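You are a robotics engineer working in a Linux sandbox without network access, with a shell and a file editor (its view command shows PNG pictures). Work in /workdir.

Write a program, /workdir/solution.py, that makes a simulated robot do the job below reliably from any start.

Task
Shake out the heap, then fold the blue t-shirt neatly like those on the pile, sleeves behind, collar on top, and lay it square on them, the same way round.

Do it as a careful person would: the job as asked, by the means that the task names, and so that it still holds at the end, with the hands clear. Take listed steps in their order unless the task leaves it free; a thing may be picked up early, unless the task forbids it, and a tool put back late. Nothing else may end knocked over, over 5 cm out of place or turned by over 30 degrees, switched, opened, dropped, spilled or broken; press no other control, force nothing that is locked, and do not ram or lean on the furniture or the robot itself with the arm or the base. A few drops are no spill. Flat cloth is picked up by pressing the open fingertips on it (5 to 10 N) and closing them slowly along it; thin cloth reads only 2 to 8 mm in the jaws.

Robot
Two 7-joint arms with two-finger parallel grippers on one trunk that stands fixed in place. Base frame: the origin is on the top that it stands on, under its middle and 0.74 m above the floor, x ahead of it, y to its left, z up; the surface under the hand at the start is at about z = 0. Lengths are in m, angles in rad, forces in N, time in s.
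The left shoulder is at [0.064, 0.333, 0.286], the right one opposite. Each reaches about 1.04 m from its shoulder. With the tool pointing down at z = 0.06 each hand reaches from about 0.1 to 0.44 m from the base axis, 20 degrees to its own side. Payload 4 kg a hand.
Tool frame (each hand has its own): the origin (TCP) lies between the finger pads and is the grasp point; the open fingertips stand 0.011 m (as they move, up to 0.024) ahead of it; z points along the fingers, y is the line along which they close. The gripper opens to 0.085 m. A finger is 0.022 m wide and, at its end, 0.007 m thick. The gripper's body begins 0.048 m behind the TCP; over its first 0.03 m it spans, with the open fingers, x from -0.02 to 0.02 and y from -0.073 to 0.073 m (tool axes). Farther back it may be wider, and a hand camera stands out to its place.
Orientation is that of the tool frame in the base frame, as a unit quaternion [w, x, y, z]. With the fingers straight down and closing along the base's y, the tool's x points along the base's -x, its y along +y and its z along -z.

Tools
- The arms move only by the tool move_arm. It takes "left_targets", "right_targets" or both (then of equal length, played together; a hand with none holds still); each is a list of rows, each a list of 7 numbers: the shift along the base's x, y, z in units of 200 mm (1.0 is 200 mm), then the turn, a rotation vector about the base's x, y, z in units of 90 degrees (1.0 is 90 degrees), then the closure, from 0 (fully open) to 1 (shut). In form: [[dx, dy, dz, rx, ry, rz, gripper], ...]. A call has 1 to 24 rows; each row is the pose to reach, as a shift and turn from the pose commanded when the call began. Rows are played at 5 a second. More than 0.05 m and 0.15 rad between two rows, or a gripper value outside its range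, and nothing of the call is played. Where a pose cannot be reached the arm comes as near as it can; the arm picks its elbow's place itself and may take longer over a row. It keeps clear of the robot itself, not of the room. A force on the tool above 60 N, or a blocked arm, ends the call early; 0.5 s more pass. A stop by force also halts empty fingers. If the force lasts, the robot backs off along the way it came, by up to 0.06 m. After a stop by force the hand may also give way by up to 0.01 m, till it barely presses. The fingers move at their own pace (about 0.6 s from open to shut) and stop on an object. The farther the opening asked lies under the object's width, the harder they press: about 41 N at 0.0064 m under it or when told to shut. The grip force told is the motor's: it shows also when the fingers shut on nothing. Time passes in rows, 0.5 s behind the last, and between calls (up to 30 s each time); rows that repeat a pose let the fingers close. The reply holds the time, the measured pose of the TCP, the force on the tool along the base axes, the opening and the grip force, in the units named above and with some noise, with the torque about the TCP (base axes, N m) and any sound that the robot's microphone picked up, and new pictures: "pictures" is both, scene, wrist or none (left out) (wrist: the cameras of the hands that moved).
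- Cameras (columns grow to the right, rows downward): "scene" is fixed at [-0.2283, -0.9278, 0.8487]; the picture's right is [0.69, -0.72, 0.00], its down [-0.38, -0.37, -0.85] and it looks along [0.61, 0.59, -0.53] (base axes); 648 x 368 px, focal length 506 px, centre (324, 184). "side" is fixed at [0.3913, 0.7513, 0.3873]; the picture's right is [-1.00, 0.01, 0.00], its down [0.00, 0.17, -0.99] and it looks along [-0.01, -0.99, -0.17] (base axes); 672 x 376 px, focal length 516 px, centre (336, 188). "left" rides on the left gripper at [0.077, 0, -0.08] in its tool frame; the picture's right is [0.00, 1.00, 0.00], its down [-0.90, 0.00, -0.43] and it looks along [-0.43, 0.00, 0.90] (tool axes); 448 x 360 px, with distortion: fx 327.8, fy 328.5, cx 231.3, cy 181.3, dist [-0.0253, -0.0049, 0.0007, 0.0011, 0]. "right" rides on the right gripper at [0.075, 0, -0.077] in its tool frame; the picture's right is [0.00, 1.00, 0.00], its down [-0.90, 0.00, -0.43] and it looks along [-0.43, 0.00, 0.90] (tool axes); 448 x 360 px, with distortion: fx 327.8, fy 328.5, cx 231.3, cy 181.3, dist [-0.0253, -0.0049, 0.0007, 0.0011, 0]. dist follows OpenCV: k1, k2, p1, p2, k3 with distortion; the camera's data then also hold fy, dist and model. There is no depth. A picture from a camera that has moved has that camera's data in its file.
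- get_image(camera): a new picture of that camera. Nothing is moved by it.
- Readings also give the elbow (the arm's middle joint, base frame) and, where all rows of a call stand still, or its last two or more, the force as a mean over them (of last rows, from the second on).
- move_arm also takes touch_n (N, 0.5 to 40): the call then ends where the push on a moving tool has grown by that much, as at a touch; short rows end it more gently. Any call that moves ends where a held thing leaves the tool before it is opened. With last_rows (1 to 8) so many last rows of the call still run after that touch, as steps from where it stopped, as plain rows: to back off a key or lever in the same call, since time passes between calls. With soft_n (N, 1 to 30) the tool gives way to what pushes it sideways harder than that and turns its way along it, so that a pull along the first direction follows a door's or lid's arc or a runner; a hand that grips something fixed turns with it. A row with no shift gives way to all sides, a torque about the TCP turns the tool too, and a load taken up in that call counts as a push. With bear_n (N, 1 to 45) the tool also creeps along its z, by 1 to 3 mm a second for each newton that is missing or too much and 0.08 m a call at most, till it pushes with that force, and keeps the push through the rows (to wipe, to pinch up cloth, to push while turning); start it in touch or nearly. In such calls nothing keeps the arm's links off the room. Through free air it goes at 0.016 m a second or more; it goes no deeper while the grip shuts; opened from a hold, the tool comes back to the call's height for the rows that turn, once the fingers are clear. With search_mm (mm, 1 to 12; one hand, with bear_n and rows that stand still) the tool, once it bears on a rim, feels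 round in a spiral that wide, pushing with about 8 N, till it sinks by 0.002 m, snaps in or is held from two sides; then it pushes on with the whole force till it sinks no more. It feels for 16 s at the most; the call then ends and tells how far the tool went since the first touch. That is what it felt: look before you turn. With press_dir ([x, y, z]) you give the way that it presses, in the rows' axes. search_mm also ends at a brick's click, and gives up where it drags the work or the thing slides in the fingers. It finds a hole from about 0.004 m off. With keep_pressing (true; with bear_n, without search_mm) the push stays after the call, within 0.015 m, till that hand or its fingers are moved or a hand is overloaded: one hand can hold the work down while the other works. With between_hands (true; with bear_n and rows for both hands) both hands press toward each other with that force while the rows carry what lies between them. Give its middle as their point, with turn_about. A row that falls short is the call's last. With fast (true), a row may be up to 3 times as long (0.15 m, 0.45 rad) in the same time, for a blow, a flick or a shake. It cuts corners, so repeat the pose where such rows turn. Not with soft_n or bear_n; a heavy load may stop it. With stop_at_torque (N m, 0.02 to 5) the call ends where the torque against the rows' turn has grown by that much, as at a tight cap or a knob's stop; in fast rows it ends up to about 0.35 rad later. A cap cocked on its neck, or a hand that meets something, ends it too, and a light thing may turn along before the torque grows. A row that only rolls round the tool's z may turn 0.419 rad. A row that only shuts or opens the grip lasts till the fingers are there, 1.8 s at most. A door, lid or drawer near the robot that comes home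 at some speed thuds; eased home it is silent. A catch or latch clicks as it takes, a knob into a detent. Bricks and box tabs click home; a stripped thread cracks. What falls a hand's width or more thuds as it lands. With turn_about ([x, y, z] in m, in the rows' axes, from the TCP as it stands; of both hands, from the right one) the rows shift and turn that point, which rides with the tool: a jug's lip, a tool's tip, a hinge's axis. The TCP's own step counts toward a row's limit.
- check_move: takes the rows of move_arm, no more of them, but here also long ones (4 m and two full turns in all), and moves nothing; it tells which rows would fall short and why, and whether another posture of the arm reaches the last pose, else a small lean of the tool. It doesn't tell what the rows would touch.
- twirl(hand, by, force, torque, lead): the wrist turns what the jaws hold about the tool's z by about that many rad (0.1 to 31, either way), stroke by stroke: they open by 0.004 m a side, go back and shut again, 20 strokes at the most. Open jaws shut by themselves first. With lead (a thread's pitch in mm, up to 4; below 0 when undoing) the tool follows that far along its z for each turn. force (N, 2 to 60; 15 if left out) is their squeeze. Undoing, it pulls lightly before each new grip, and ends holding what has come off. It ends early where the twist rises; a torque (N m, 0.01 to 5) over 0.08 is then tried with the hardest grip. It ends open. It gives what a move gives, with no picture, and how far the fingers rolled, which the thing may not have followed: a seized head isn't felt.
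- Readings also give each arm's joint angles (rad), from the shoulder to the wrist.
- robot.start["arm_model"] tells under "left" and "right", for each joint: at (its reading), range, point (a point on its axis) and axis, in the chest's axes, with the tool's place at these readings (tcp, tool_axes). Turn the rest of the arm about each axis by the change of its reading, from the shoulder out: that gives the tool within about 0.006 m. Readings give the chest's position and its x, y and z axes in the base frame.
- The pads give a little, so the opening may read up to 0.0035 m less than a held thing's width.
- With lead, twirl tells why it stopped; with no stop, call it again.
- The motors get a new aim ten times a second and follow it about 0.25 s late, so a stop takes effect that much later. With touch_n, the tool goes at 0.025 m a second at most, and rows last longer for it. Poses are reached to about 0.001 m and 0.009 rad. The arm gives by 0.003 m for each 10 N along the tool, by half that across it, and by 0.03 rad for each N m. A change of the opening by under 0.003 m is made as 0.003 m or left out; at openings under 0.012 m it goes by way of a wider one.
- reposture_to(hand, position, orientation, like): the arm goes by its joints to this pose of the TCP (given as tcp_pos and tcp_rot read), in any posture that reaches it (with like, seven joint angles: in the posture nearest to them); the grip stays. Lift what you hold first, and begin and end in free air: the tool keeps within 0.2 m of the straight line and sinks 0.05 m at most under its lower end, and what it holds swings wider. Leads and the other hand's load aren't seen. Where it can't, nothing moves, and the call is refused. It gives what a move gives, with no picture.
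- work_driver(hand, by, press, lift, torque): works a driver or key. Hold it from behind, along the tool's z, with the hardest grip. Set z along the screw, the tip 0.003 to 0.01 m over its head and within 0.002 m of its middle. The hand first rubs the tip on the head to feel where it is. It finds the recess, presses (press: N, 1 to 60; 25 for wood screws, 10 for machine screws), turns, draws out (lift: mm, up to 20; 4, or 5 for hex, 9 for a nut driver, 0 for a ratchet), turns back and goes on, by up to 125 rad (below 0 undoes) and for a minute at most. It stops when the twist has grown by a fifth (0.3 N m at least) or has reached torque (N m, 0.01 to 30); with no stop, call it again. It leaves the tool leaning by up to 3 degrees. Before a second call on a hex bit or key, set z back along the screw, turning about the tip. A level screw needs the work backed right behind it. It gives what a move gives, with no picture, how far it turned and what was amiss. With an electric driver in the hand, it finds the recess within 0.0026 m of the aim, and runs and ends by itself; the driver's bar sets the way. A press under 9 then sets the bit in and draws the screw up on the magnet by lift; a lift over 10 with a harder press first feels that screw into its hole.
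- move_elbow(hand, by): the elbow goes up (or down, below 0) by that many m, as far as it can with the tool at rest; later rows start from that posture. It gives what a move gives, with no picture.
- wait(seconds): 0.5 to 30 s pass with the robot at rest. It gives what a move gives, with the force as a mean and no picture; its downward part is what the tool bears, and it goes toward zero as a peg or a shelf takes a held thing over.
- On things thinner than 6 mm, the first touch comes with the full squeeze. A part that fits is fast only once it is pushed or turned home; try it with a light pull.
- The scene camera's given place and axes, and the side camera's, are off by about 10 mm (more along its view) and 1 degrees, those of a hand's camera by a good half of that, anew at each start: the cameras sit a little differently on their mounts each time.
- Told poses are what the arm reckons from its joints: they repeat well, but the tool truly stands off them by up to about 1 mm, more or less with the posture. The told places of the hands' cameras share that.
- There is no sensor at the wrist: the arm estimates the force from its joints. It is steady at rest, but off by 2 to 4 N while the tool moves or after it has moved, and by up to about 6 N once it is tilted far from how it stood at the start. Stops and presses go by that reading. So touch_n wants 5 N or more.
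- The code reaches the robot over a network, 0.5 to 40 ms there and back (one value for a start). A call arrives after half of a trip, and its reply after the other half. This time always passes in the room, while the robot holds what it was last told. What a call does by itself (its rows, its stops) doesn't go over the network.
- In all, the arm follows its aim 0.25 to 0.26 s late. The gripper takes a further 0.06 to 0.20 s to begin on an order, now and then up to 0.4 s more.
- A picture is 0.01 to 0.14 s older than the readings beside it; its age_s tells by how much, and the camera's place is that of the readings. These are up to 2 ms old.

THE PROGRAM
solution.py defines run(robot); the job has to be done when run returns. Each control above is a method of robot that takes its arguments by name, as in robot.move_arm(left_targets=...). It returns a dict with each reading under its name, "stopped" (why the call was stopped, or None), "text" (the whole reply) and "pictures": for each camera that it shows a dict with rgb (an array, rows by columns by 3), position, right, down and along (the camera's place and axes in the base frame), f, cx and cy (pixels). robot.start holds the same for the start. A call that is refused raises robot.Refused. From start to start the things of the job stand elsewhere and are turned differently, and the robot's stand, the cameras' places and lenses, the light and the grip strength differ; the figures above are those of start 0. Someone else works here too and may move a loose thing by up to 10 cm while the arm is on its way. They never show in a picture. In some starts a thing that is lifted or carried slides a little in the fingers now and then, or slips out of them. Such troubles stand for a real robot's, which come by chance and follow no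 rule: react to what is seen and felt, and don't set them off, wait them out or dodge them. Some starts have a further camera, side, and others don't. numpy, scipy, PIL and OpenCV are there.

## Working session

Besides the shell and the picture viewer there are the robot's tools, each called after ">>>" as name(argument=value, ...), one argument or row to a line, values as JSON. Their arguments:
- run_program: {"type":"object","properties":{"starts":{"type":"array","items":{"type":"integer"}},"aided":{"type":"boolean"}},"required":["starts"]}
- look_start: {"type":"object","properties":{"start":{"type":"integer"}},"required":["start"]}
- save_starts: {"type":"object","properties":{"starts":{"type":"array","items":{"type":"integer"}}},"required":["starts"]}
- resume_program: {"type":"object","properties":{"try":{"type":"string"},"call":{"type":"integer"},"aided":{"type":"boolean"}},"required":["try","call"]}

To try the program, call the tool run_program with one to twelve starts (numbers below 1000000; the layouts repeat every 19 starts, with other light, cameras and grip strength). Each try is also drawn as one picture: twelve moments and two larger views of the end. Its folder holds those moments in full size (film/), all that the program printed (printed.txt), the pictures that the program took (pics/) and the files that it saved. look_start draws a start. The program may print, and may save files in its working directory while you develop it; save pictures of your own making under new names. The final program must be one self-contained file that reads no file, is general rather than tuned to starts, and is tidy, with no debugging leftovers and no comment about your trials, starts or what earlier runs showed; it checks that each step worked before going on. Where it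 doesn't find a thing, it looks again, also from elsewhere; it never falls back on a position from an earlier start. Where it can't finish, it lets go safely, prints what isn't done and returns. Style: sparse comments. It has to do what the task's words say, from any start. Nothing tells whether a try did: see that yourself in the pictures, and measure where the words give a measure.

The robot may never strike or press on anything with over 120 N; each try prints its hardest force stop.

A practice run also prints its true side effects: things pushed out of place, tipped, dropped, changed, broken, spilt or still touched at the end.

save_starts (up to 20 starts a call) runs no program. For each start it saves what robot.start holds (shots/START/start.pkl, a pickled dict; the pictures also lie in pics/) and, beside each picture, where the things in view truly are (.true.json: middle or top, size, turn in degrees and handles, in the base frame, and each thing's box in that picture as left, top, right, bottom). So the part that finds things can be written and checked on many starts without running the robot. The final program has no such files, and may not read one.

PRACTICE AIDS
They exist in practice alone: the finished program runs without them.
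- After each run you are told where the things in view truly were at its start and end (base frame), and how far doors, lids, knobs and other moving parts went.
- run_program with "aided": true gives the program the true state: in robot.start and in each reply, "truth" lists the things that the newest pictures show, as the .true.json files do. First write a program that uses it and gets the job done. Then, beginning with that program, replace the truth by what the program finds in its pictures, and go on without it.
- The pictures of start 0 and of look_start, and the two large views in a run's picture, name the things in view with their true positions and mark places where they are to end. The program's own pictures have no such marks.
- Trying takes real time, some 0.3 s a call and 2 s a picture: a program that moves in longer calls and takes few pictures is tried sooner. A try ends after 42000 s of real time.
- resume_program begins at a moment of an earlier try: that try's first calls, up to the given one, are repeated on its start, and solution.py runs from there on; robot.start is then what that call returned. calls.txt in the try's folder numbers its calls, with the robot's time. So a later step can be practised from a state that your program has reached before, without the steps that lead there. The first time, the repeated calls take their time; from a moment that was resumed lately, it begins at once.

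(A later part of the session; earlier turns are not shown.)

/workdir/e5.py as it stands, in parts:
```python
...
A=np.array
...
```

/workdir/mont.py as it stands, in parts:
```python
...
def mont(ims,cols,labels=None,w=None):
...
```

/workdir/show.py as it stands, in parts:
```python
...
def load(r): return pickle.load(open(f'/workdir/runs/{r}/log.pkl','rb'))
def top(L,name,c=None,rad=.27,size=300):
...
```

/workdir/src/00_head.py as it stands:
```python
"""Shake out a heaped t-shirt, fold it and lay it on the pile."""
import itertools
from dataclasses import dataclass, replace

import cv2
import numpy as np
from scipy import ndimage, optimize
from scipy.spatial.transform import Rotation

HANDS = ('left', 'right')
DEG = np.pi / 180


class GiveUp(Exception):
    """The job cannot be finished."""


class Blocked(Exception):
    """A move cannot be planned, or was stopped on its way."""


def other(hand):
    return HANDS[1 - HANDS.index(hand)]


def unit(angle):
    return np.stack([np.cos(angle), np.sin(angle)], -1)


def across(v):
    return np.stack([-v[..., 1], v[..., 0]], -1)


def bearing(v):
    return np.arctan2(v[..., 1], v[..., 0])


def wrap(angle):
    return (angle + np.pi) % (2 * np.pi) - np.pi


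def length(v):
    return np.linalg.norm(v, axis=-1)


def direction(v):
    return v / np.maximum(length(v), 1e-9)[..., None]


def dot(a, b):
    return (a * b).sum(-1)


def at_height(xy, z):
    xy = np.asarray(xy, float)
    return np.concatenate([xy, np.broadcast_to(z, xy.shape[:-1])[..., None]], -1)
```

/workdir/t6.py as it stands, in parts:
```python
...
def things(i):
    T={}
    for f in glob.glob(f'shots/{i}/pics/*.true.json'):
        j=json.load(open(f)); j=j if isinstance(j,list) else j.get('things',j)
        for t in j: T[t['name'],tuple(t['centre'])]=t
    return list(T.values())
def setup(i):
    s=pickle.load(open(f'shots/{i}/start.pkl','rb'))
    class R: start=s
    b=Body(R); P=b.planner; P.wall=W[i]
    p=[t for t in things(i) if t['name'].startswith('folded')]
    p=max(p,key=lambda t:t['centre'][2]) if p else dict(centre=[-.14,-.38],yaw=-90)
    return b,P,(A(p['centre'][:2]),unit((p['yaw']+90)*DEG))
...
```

```bash
cd /workdir; cat fake.py show.py t6.py mont.py; ls runs; ls runs/009_start190 runs/009_start190/pics | head -40; ls shots/0 shots/0/*
```

```text
import sys,os,pickle,glob,json,time,numpy as np
from scipy.spatial.transform import Rotation as Rot
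from kin import Arm
class Refused(Exception): pass
class Fake:
    Refused=Refused
    def __init__(s,sid):
        s.start=pickle.load(open(f'/workdir/shots/{sid%19}/start.pkl','rb')); s.t=0
        s.wall=pickle.load(open('/workdir/walls.pkl','rb'))[sid%19]
        s.start['truth']=[t for f in glob.glob(f'/workdir/shots/{sid%19}/pics/*.true.json') for j in [json.load(open(f))] for t in (j if isinstance(j,list) else j['things'])]
        s.arm={h:Arm(s.start,h) for h in('left','right')}
        s.q={h:np.array(s.start[h+'_joint angles']) for h in s.arm}
        s.cmd={h:s.arm[h].fk(s.q[h])[:2] for h in s.arm}; s.n=0; s.msg={}
    def ik(s,h,P,R,it=3):
        a=s.arm[h];q=s.q[h]
        for _ in range(it):
            p,r,pts,ax=a.fk(q)
            J=np.vstack([np.cross(ax,p-pts).T,ax.T]); e=np.r_[P-p,Rot.from_matrix(R@r.T).as_rotvec()]
            q=q+J.T@np.linalg.solve(J@J.T+1e-3*np.eye(6),e)
        s.q[h]=q
    def reply(s):
        r=dict(stopped=None,text='',time_s=s.t,pictures={})
        for h in s.arm:
            p,R,P,A=s.arm[h].fk(s.q[h]);x,y,z,w=Rot.from_matrix(R).as_quat()
            r.update({h+'_tcp_pos':np.round(p,4).tolist(),h+'_tcp_rot':[w,x,y,z],h+'_contact_force':[0,0,0],h+'_grip_width':.005,h+'_joint angles':s.q[h].round(2).tolist(),h+'_elbow':P[3]})
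        return r
    def move_arm(s,left_targets=None,right_targets=None,fast=False,**kw):
        T={h:np.array(t) for h,t in(('left',left_targets),('right',right_targets)) if t}
        n=len(next(iter(T.values()))); assert n<=24; s.n+=1
        base=dict(s.cmd)
        for i in range(n):
            for h,t in T.items():
                P=base[h][0]+t[i,:3]*.2; R=Rot.from_rotvec(t[i,3:6]*np.pi/2).as_matrix()@base[h][1]
                k=3 if fast else 1
                assert np.linalg.norm(P-s.cmd[h][0])<=.05*k+1e-6,('step',s.n,i)
                assert np.linalg.norm(Rot.from_matrix(R@s.cmd[h][1].T).as_rotvec())<=.15*k+1e-6,('turn',s.n,i)
                s.cmd[h]=P,R; s.ik(h,P,R)
                a=s.arm[h]; over=np.maximum(s.q[h]-a.hi,a.lo-s.q[h])
                if over.max()>0: key=h[0]+'j%d'%(over.argmax()+1); s.msg[key]=max(s.msg.get(key,(0,)),(round(float(over.max()),2),s.n))
                d=s.wall[1]-a.fk(s.q[h])[2][3,:2]@s.wall[0]
                if d<.075: key=h[0]+'wall'; s.msg[key]=min(s.msg.get(key,(1,)),(round(float(d),3),s.n))
        s.t+=n*.2+.5
        return s.reply()
    def move_elbow(s,hand,by):
        a=s.arm[hand]; s.n+=1; s.t+=1.5
        for _ in range(40):
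            p,r,pts,ax=a.fk(s.q[hand]); J=np.vstack([np.cross(ax,p-pts).T,ax.T]); nv=np.linalg.svd(J)[2][-1]
            g=(np.cross(ax,pts[3]-pts)[:3,2]@nv[:3]); s.q[hand]=s.q[hand]+nv*np.clip(g*5,-.05,.05); s.ik(hand,*s.cmd[hand],1)
        return s.reply()
    def reposture_to(s,hand,position,orientation,like):
        s.q[hand]=np.array(like,float); w,x,y,z=orientation; R=Rot.from_quat([x,y,z,w]).as_matrix()
        s.ik(hand,np.array(position),R,30); s.cmd[hand]=np.array(position),R; s.t+=3; s.n+=1
        return s.reply()
    def get_image(s,camera): s.n+=1; return dict(pictures={camera:s.start['pictures'][camera]})
    def wait(s,seconds): s.t+=seconds; return s.reply()
if __name__=='__main__':
    src=open('/workdir/solution.py').read()
    for sid in map(int,sys.argv[1:]):
        d=f'/tmp/dry/{sid}'; os.makedirs(d,exist_ok=True); os.chdir(d); open('log.txt','w')
        os.environ['SID']=str(sid); g={'__name__':'__main__'}; exec(compile(src,'/workdir/solution.py','exec'),g); f=Fake(sid); t=time.time()
        try: g['run'](f)
        except Exception as e:
            import traceback; print(traceback.format_exc()[-600:])
        print(sid,sid%19,'sim %.0f s cpu %.0f'%(f.t,time.time()-t),f.msg,[' '.join(l.split()[1:2]+l.split()[-7:]).split('pitch')[0] for l in open('log.txt') if l.startswith('PLAN') and float(l.split('strain')[1].split()[0])>3])
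import sys,pickle
exec(open('/workdir/src/00_head.py').read()+open('/workdir/src/10_view.py').read())
from mont import mont
def load(r): return pickle.load(open(f'/workdir/runs/{r}/log.pkl','rb'))
def top(L,name,c=None,rad=.27,size=300):
    S=[l for l in L if l['name']==name and l['cam']=='right']
    if not S: return np.zeros((size,size,3),'u1')
    if c is None:
        t=[t for l in S for t in l['truth'] or [] if t['name']=='blue t-shirt']; c=t[0]['centre'][:2] if t else (.35,0)
    g=Grid.around(c,rad,2*rad/size); im=np.zeros(g.shape+(3,),'f4')
    for l in S[::-1]:
        a,ok=View(l['pic']).hide_fingers().from_above(g,.005); im[ok]=a[ok]
    return np.ascontiguousarray(np.clip(im,0,255).astype('u1').transpose(1,0,2)[::-1,::-1,::-1][:size,:size])
def table(runs,names,out='v/a.png',size=270,rads={}):
    ims=[];lab=[]
    for r in runs:
        L=load(r)
        for n in names: ims.append(top(L,n,rad=rads.get(n,.27),size=size)); lab.append(r[9:]+' '+n)
    cv2.imwrite(out,mont(ims,len(names),lab))
def cams(runs,picks,out='v/a.png',w=1900):
    rows=[]
    for r in runs:
        L=load(r); row=[]
        for name,cam in picks:
            c=[l for l in L if l['name']==name and l['cam']==cam]
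            if c: row.append(c[0]['pic']['rgb'][:360,:,::-1])
        rows.append(np.hstack(row))
    cv2.imwrite(out,mont(rows,1,runs,w=w))
import pickle,time,glob,json,sys
exec(''.join(open(f).read() for f in sorted(glob.glob('src/[0-3]*.py')))+open('e5.py').read())
np.set_printoptions(precision=2,suppress=True,linewidth=200)
W=pickle.load(open('walls.pkl','rb'))
def things(i):
    T={}
    for f in glob.glob(f'shots/{i}/pics/*.true.json'):
        j=json.load(open(f)); j=j if isinstance(j,list) else j.get('things',j)
        for t in j: T[t['name'],tuple(t['centre'])]=t
    return list(T.values())
def setup(i):
    s=pickle.load(open(f'shots/{i}/start.pkl','rb'))
    class R: start=s
    b=Body(R); P=b.planner; P.wall=W[i]
    p=[t for t in things(i) if t['name'].startswith('folded')]
    p=max(p,key=lambda t:t['centre'][2]) if p else dict(centre=[-.14,-.38],yaw=-90)
    return b,P,(A(p['centre'][:2]),unit((p['yaw']+90)*DEG))
if __name__=='__main__':
  for i in map(int,sys.argv[1:]):
    b,P,pile=setup(i); t=time.time()
    r=best_places(P,pile)
    print(i,'%.0fs'%(time.time()-t),*['%.1f:%d°%s'%(c,bearing(F.axis)/DEG,F.at(0,LONG/2)) for c,F in r[:9]])
import cv2,numpy as np,sys
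def mont(ims,cols,labels=None,w=None):
    h=max(i.shape[0] for i in ims); W=max(i.shape[1] for i in ims)
    rows=(len(ims)+cols-1)//cols
    o=np.zeros((rows*h,cols*W,3),np.uint8)
    for k,i in enumerate(ims):
        r,c=divmod(k,cols)
        if i.ndim==2: i=cv2.cvtColor(i,cv2.COLOR_GRAY2BGR)
        o[r*h:r*h+i.shape[0],c*W:c*W+i.shape[1]]=i
        if labels: cv2.putText(o,str(labels[k]),(c*W+4,r*h+16),0,0.55,(0,0,255),2)
    if w: o=cv2.resize(o,(w,int(o.shape[0]*w/o.shape[1])),interpolation=cv2.INTER_AREA)
    return o
if __name__=='__main__':
    import os
    out=sys.argv[1]; cols=int(sys.argv[2]); fs=sys.argv[3:]
    cv2.imwrite(out,mont([cv2.imread(f) for f in fs],cols,[os.path.basename(f)[:-4] for f in fs]))
002_start6
004_start0
005_start0
005_start19
005_start38
005_start57
005_start76
005_start95
006_start0
006_start114
006_start133
006_start152
006_start171
006_start19
006_start38
006_start57
006_start76
006_start95
007_start19
008_start38
009_start190
009_start191
009_start192
009_start194
009_start197
009_start209
009_start213
009_start228
009_start247
009_start266
009_start285
009_start304
010_start0
runs/009_start190:
calls.pkl
calls.txt
film
film.png
log.pkl
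log.txt
pics
printed.txt
solution.py

runs/009_start190/pics:
000_left.json
000_left.png
000_right.json
000_right.png
000_scene.json
000_scene.png
000_side.json
000_side.png
013_scene.json
013_scene.png
014_side.json
014_side.png
022_right.json
022_right.png
024_right.json
024_right.png
025_scene.json
025_scene.png
026_side.json
026_side.png
shots/0/start.pkl

shots/0:
pics
start.pkl

shots/0/pics:
000_left.json
000_left.png
000_left.true.json
000_right.json
000_right.png
000_right.true.json
000_scene.json
000_scene.png
000_scene.true.json
000_side.json
000_side.png
000_side.true.json
```

View /workdir/start0/pics/000_scene.png

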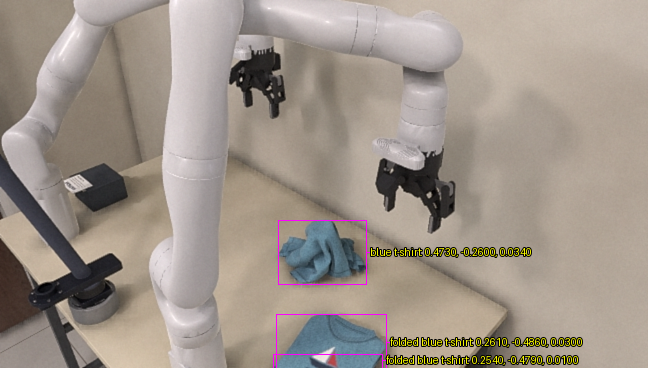

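```bash
cd /workdir; python3 -c "
from show import *
import glob
runs=['009_start%d'%i for i in (190,209,228,247,266,285,304,194,213,197,192,191)]
ims=[];lab=[]
for r in runs:
    L=load(r); print(r,[(l['name'],l['cam']) for l in L if l['cam']=='right'])
    for n in ('s1','s2'):
        ims.append(top(L,n,size=310)); lab.append(r[9:]+n)
cv2.imwrite('v/a.png',mont(ims,6,lab))
"; cat runs/009_start190/log.txt | cut -c1-220 | head -40
```

```text
009_start190 [('s1', 'right'), ('s1', 'right')]
009_start209 [('s1', 'right'), ('s1', 'right')]
009_start228 [('s1', 'right'), ('s1', 'right'), ('s2', 'right'), ('s2', 'right')]
009_start247 [('s1', 'right'), ('s1', 'right'), ('s2', 'right'), ('s2', 'right'), ('side0', 'right'), ('side1', 'right'), ('half', 'right'), ('end', 'right'), ('end', 'right')]
009_start266 [('s1', 'right'), ('s1', 'right'), ('s2', 'right'), ('s2', 'right')]
009_start285 [('s1', 'right'), ('s1', 'right'), ('flap', 'right'), ('flap', 'right'), ('s2', 'right'), ('s2', 'right')]
009_start304 [('s1', 'right'), ('s1', 'right'), ('flap', 'right'), ('flap', 'right'), ('s2', 'right'), ('s2', 'right')]
009_start194 [('s1', 'right'), ('s1', 'right'), ('s2', 'right'), ('s2', 'right'), ('side0', 'right'), ('side1', 'right'), ('half', 'right'), ('end', 'right'), ('end', 'right')]
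009_start213 [('s1', 'right'), ('s1', 'right'), ('s2', 'right'), ('s2', 'right'), ('side0', 'right'), ('side1', 'right'), ('half', 'right'), ('end', 'right'), ('end', 'right')]
cost 1.546817298760639 Frame(hem=array([ 0.35 , -0.001]), axis=array([-0.5  ,  0.866])) -1 Frame(hem=array([ 0.552, -0.   ]), axis=array([-1.,  0.]))
PLAN s1 ('right', 'left') cost 0.1 strain 0.0 pitch [ 1. -1.]
#1 t=14.8 move_arm r24 14.8s/33 | l [ 0.468 -0.102  0.222] F[-2  1  0] w0.0572 q[ 1.1  0.8  0.6  1.  -0.4  1.4 -0.6] | r [ 0.488 -0.413  0.219] F[0 0 0] w0.0572 q[-0.2  0.4 -0.   1.7  0.   1.1  0. ] 
#2 t=18.6 move_arm r14 3.8s/10 | l [ 0.465 -0.158  0.131] F[-1  0 -1] w0.0392 q[ 1.2  1.   0.9  1.  -0.8  1.4 -2.4] | r [ 0.518 -0.343  0.131] F[0 1 0] w0.0392 q[-0.3  0.6 -0.4  1.7  0.3  0.9  1.4] 
#3 t=21.6 reposture r0 3.0s/7 | l [ 0.465 -0.157  0.132] F[-1  1 -1] w0.0392 q[ 0.9  0.9  0.   1.  -0.   1.2 -2.8] 
#4 t=22.7 move_elbo r0 1.1s/3 | r [ 0.518 -0.343  0.131] F[0 0 1] w0.0392 q[-0.2  0.6 -0.3  1.7  0.2  0.9  1.5]  right hand out of reach, approached as far as the arm can: row 1
#5 t=23.9 move_arm r3 1.2s/16 | l [ 0.466 -0.159  0.026] F[0 2 8] w0.0396 q[ 0.9  1.   0.   1.1 -0.   1.  -2.8] | r [ 0.519 -0.343  0.024] F[0 0 8] w0.0396 q[-0.2  0.8 -0.2  1.8  0.2  0.6  1.4] 
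#6 t=30.8 move_arm r3 6.9s/239 | l [ 0.465 -0.16   0.027] F[-2  0  5] w0.0040 q[ 0.9  1.   0.   1.1 -0.   1.  -2.8] | r [ 0.518 -0.343  0.026] F[-1  1  8] w0.0040 q[-0.2  0.8 -0.2  1.8  0.2  0.6  1.4] 
#7 t=34.7 move_arm r16 3.9s/141 | l [0.54  0.087 0.364] F[-2  0  0] w0.0040 q[ 0.4  0.5 -0.3  1.   0.2  1.6 -1.1] | r [ 0.178 -0.123  0.364] F[2 0 0] w0.0040 q[ 0.1 -0.2 -0.7  1.8 -0.2  1.5 -0.2] 
#8 t=36.5 move_arm r5 1.8s/53 fast | l [0.54  0.086 0.365] F[-2 -2 -1] w0.0040 q[ 0.4  0.5 -0.2  1.   0.1  1.6 -1.1] | r [ 0.178 -0.124  0.364] F[ 1  1 -1] w0.0040 q[ 0.1 -0.2 -0.7  1.8 -0.2  1.5 -0.2] 
#11 t=39.6 move_arm r10 3.1s/82 | l [0.397 0.338 0.036] F[-2 -1 -1] w0.0040 q[-0.1  0.6 -0.1  2.2  0.2  0.3 -0.7] | r [0.034 0.128 0.036] F[1 0 1] w0.0040 q[ 1.2  0.8 -0.6  1.8  0.7  0.8 -1.7] 
#12 t=40.8 move_arm r1 1.2s/18 | l [0.397 0.338 0.037] F[-2  0  0] w0.0348 q[-0.1  0.6 -0.1  2.2  0.2  0.3 -0.7] | r [0.034 0.128 0.037] F[0 0 0] w0.0348 q[ 1.2  0.8 -0.6  1.8  0.7  0.8 -1.7] 
#13 t=41.7 move_arm r2 0.9s/4 | l [0.395 0.337 0.128] F[ 0 -1 -2] w0.0348 q[-0.2  0.3 -0.2  2.2  0.1  0.6 -0.6] | r [0.034 0.128 0.127] F[ 1  0 -1] w0.0348 q[ 1.2  0.7 -0.7  1.7  0.5  1.  -1.6] 
#14 t=44.7 move_arm r11 3.0s/7 | l [0.338 0.444 0.244] F[0 0 0] w0.0000 q[-0.5  0.1 -0.1  2.   0.   1.1 -0. ] | r [0.266 0.098 0.451] F[1 1 0] w0.0851 q[ 0.4  0.3 -1.   1.2  0.4  1.5 -0.4] 
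#15 t=48.0 reposture r0 3.3s/9 | r [0.267 0.099 0.451] F[0 1 1] w0.0851 q[ 1.1  0.2 -0.   1.2  0.   1.4 -0.1] 
#17 t=52.0 move_arm r17 4.0s/11 | l [0.338 0.444 0.244] F[1 0 0] w0.0000 q[-0.5  0.1 -0.1  2.   0.   1.1 -0. ] | r [0.305 0.027 0.37 ] F[2 2 2] w0.0851 q[ 0.6  0.3 -0.1  1.4 -0.3  1.5  2.4] 
LOOK s1 [[0.464, 0.097, 0.004], [0.233, -0.049, 0.011], [0.025, 0.133, 0.01], [0.391, 0.336, 0.009]] [0.25, 0.158, 0.006] 0.71 0.028
PLAN s2 ('left', 'right') cost 0.0 strain 0.0 pitch [-2.  1.]
#21 t=61.7 move_arm r23 9.7s/22 | l [ 0.252 -0.052  0.133] F[-1  0  1] w0.0293 q[ 1.8  0.7  1.   1.9 -0.7  1.  -1. ] | r [0.458 0.078 0.132] F[0 1 1] w0.0288 q[ 1.   0.8  0.4  1.3 -0.3  1.1  0. ] 
REFUSED reposture_to it found no way there; nothing movedTraceback (most recent call last):
  File "<string>", line 7, in <module>
    L=load(r); print(r,[(l['name'],l['cam']) for l in L if l['cam']=='right'])
  File "/workdir/show.py", line 4, in load
    def load(r): return pickle.load(open(f'/workdir/runs/{r}/log.pkl','rb'))
                                    ~~~~^^^^^^^^^^^^^^^^^^^^^^^^^^^^^^^^^^^
FileNotFoundError: [Errno 2] No such file or directory: '/workdir/runs/009_start197/log.pkl'
```

View /workdir/v/a.png

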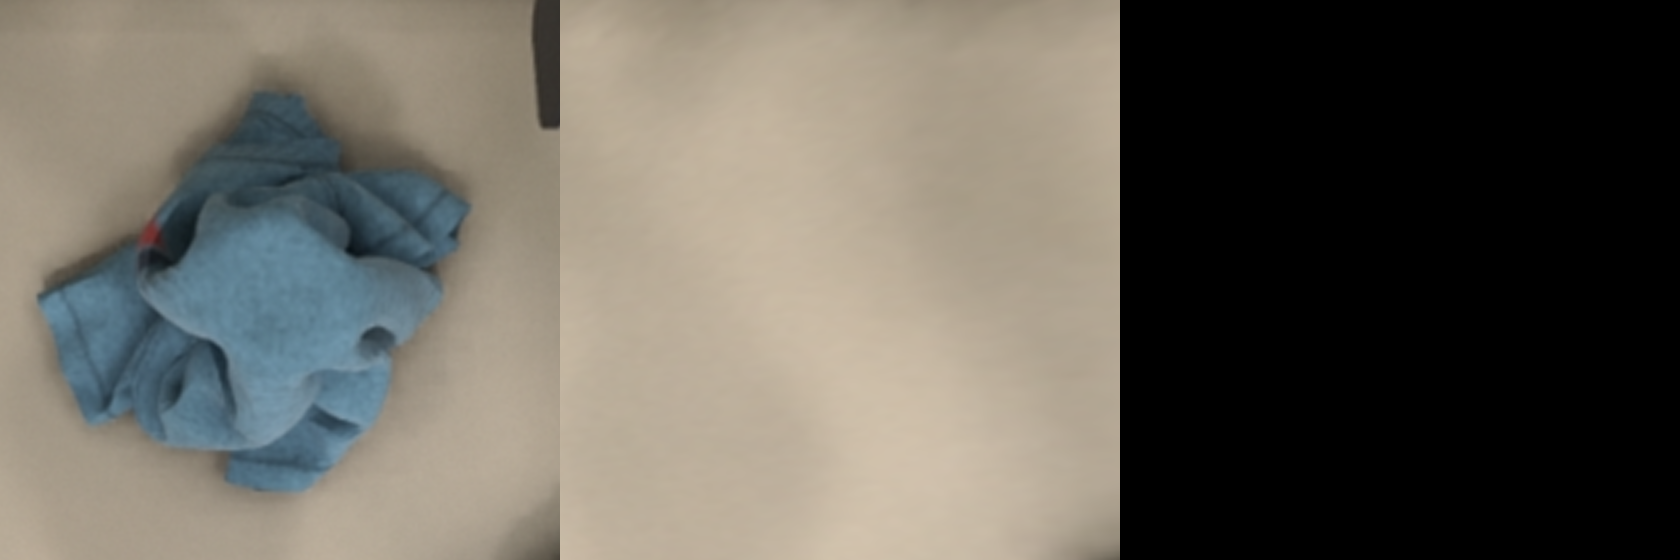

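```bash
cd /workdir; cp v/a.png v/heap.png; python3 -c "
from show import *
import glob
runs=['009_start%d'%i for i in (190,209,228,247,266,285,304,194,213,192)]
ims=[];lab=[]
for r in runs:
    try: L=load(r)
    except: continue
    for n in ('s1',):
        ims.append(top(L,n,size=380)); lab.append(r[9:]+n)
cv2.imwrite('v/a.png',mont(ims,5,lab))
"; ls runs/006* -d; ls runs/007_start19 runs/008_start38
```

```text
runs/006_start0
runs/006_start114
runs/006_start133
runs/006_start152
runs/006_start171
runs/006_start19
runs/006_start38
runs/006_start57
runs/006_start76
runs/006_start95
runs/007_start19:
calls.txt
film
film.png
printed.txt
solution.py

runs/008_start38:
calls.txt
film
film.png
printed.txt
solution.py
```

View /workdir/v/a.png

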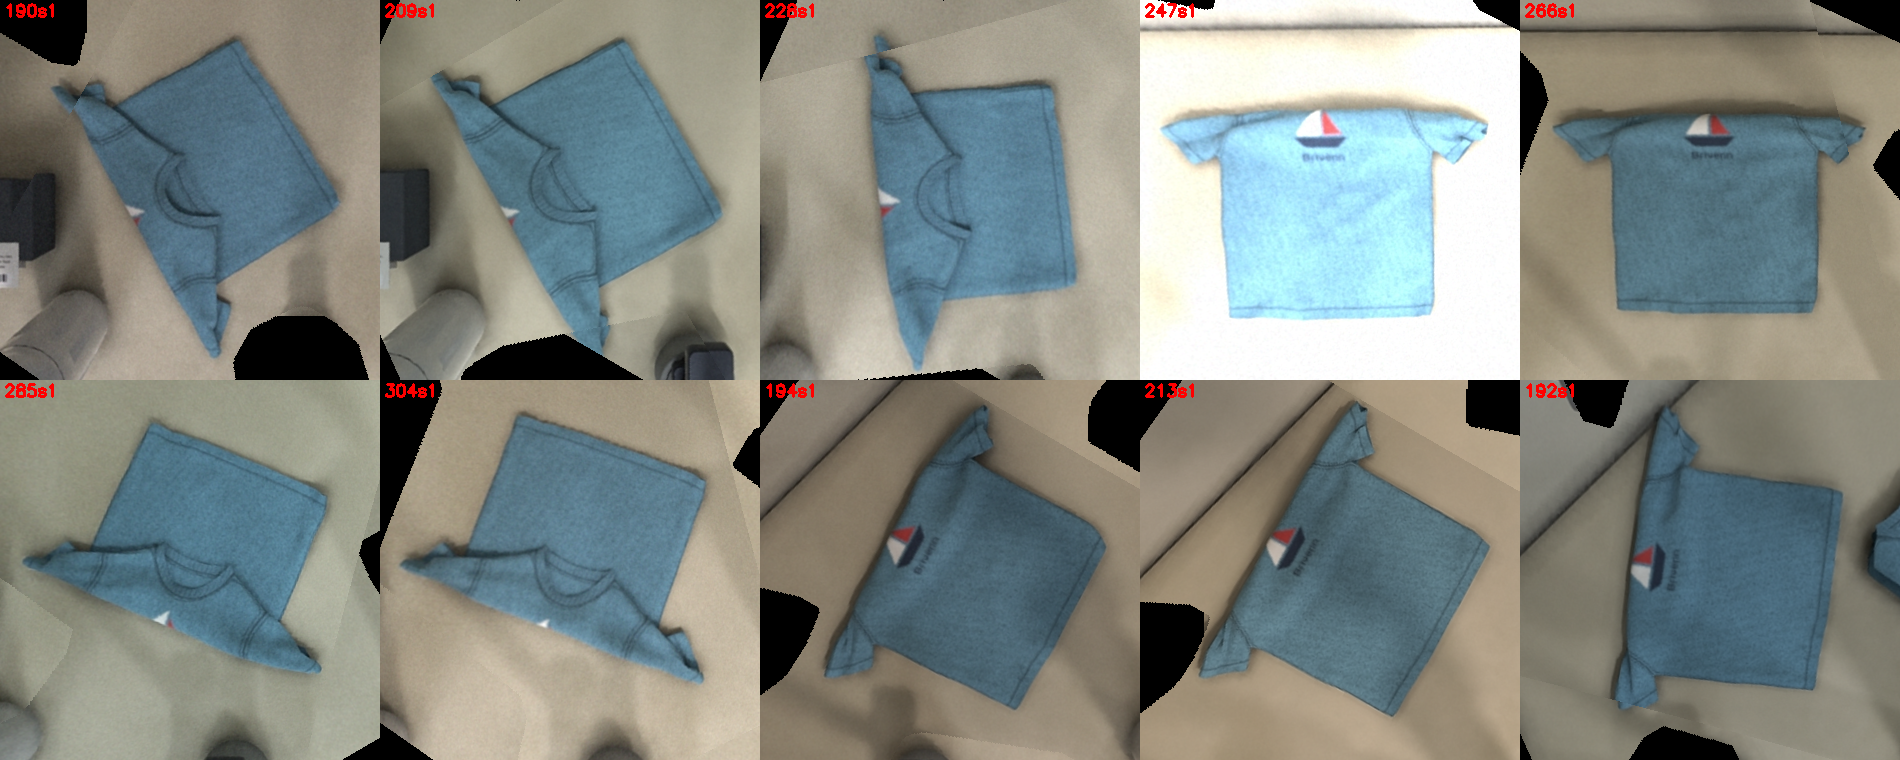

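```bash
cd /workdir; python3 -c "
from show import *
ims=[];lab=[]
for r,n,rad,c in (('009_start247','end',.15,(.261,-.486)),('009_start194','end',.15,None),('009_start228','s2',.27,None),('009_start247','s2',.27,None),('009_start266','s2',.27,None),('009_start194','s2',.27,None),('009_start213','s2',.27,None),('009_start285','s2',.27,None)):
    L=load(r)
    if c is None and n=='end':
        c=[t for l in L if l['name']==n for t in l['truth'] or [] if t['name'].startswith('folded')][0]['centre'][:2]
    ims.append(top(L,n,c=c,rad=rad,size=450)); lab.append(r[9:]+n)
cv2.imwrite('v/a.png',mont(ims,4,lab))
"
```

```text
(no output)
```

View /workdir/v/a.png

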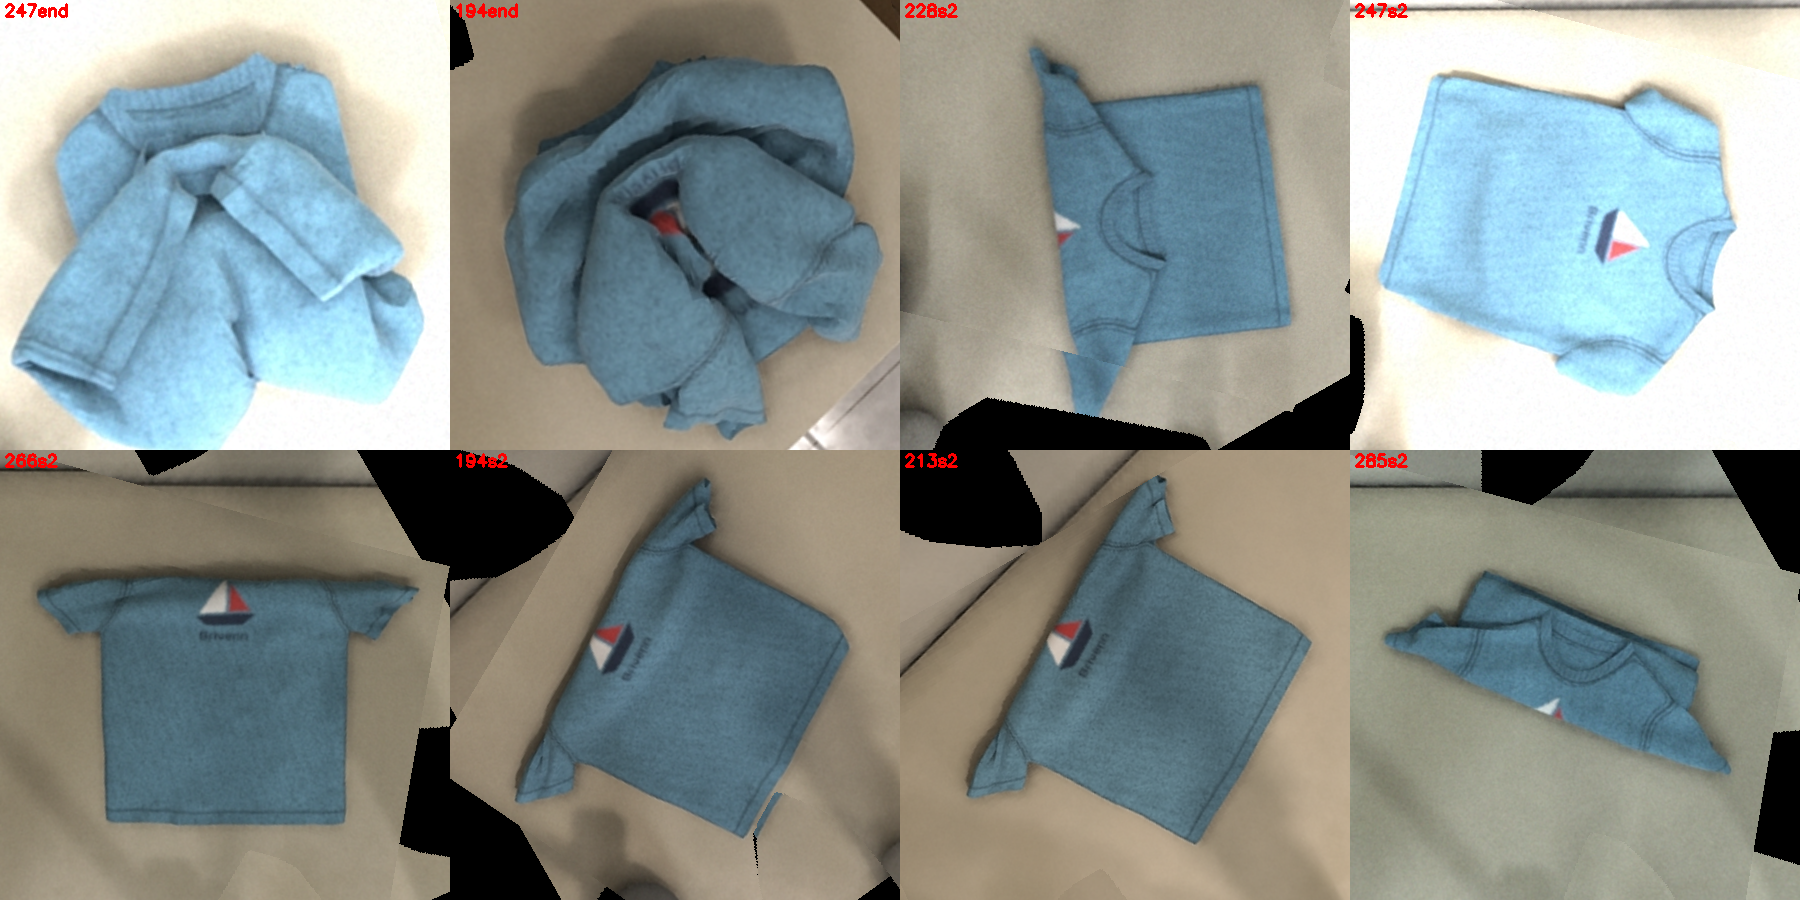

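```bash
cd /workdir; cat > t11.py <<'E'
from t6 import *
from mont import mont
def canvas(i,S=380):
    b,P,pile=setup(i); im=np.full((S,S,3),255,'u1')
    px=lambda p:np.round(np.stack([(0.6-A(p)[...,1])/1.3*S,(0.85-A(p)[...,0])/1.3*S],-1)).astype('i4')
    n,o=P.wall; cv2.line(im,tuple(px(n*o+across(n)*2).tolist()),tuple(px(n*o-across(n)*2).tolist()),(0,0,0),2)
    for x,y,r,t in P.posts: cv2.circle(im,tuple(px([x,y]).tolist()),int(r/1.3*S),(120,120,120),-1)
    c,e=pile; q=c+A([[1,1],[1,-1],[-1,-1],[-1,1]])@A([e*.1,across(e)*.09]); cv2.polylines(im,[px(q)],True,(255,0,0),2); cv2.line(im,tuple(px(c).tolist()),tuple(px(c+e*.1).tolist()),(0,0,255),2)
    for t in things(i):
        if t['name']=='blue t-shirt':
            cv2.circle(im,tuple(px(t['centre'][:2]).tolist()),int(.1/1.3*S),(255,120,0),1); C=A(t['own_corners'])[:,:2]
            cv2.line(im,tuple(px(C[2]).tolist()),tuple(px(C[3]).tolist()),(255,120,0),1); cv2.circle(im,tuple(px(t['neck'][:2]).tolist()),3,(0,0,255),-1)
        if 'feeder' in t['name']: cv2.circle(im,tuple(px(t['centre'][:2]).tolist()),int(.07/1.3*S),(0,0,0),2)
    return im,px,P,pile
if __name__=='__main__':
    ims=[]
    for i in range(19):
        im,px,P,pile=canvas(i); ims.append(im); print(i,pile[0],round(bearing(pile[1])/DEG),'dist L %.2f R %.2f'%tuple(length(pile[0]-P.arms[h].base) for h in HANDS))
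    cv2.imwrite('v/a.png',mont(ims,5,range(19)))
    a=P.arms['left']; print(a.upper,a.fore,a.hand,a.shoulder,a.limits)
E
python3 t11.py
```

```text
0 [ 0.26 -0.49] 13 dist L 0.84 R 0.25
1 [ 0.36 -0.29] 57 dist L 0.70 R 0.31
2 [ 0.36 -0.32] 51 dist L 0.72 R 0.30
3 [ 0.25 -0.23] 5 dist L 0.59 R 0.22
4 [ 0.35 -0.48] 35 dist L 0.86 R 0.32
5 [ 0.38 -0.32] 69 dist L 0.72 R 0.32
6 [-0.14 -0.38] 0 dist L 0.74 R 0.21
7 [ 0.51 -0.49] 23 dist L 0.93 R 0.47
8 [ 0.32 -0.4 ] 23 dist L 0.77 R 0.27
9 [ 0.4 -0.3] 47 dist L 0.72 R 0.34
10 [ 0.38 -0.3 ] 45 dist L 0.70 R 0.32
11 [ 0.35 -0.36] 54 dist L 0.75 R 0.29
12 [ 0.55 -0.48] 38 dist L 0.94 R 0.51
13 [ 0.39 -0.4 ] 32 dist L 0.80 R 0.33
14 [ 0.35 -0.38] 42 dist L 0.76 R 0.30
15 [ 0.25 -0.59] -31 dist L 0.94 R 0.32
16 [ 0.43 -0.42] 47 dist L 0.84 R 0.38
17 [ 0.44 -0.34] 45 dist L 0.77 R 0.38
18 [ 0.15 -0.52] 20 dist L 0.85 R 0.21
0.4208397550698137 0.3143910390504208 0.30950465263061877 [0.06 0.33 0.29] [3.05 2.2  3.05 2.53 3.05 2.04 3.05]
```

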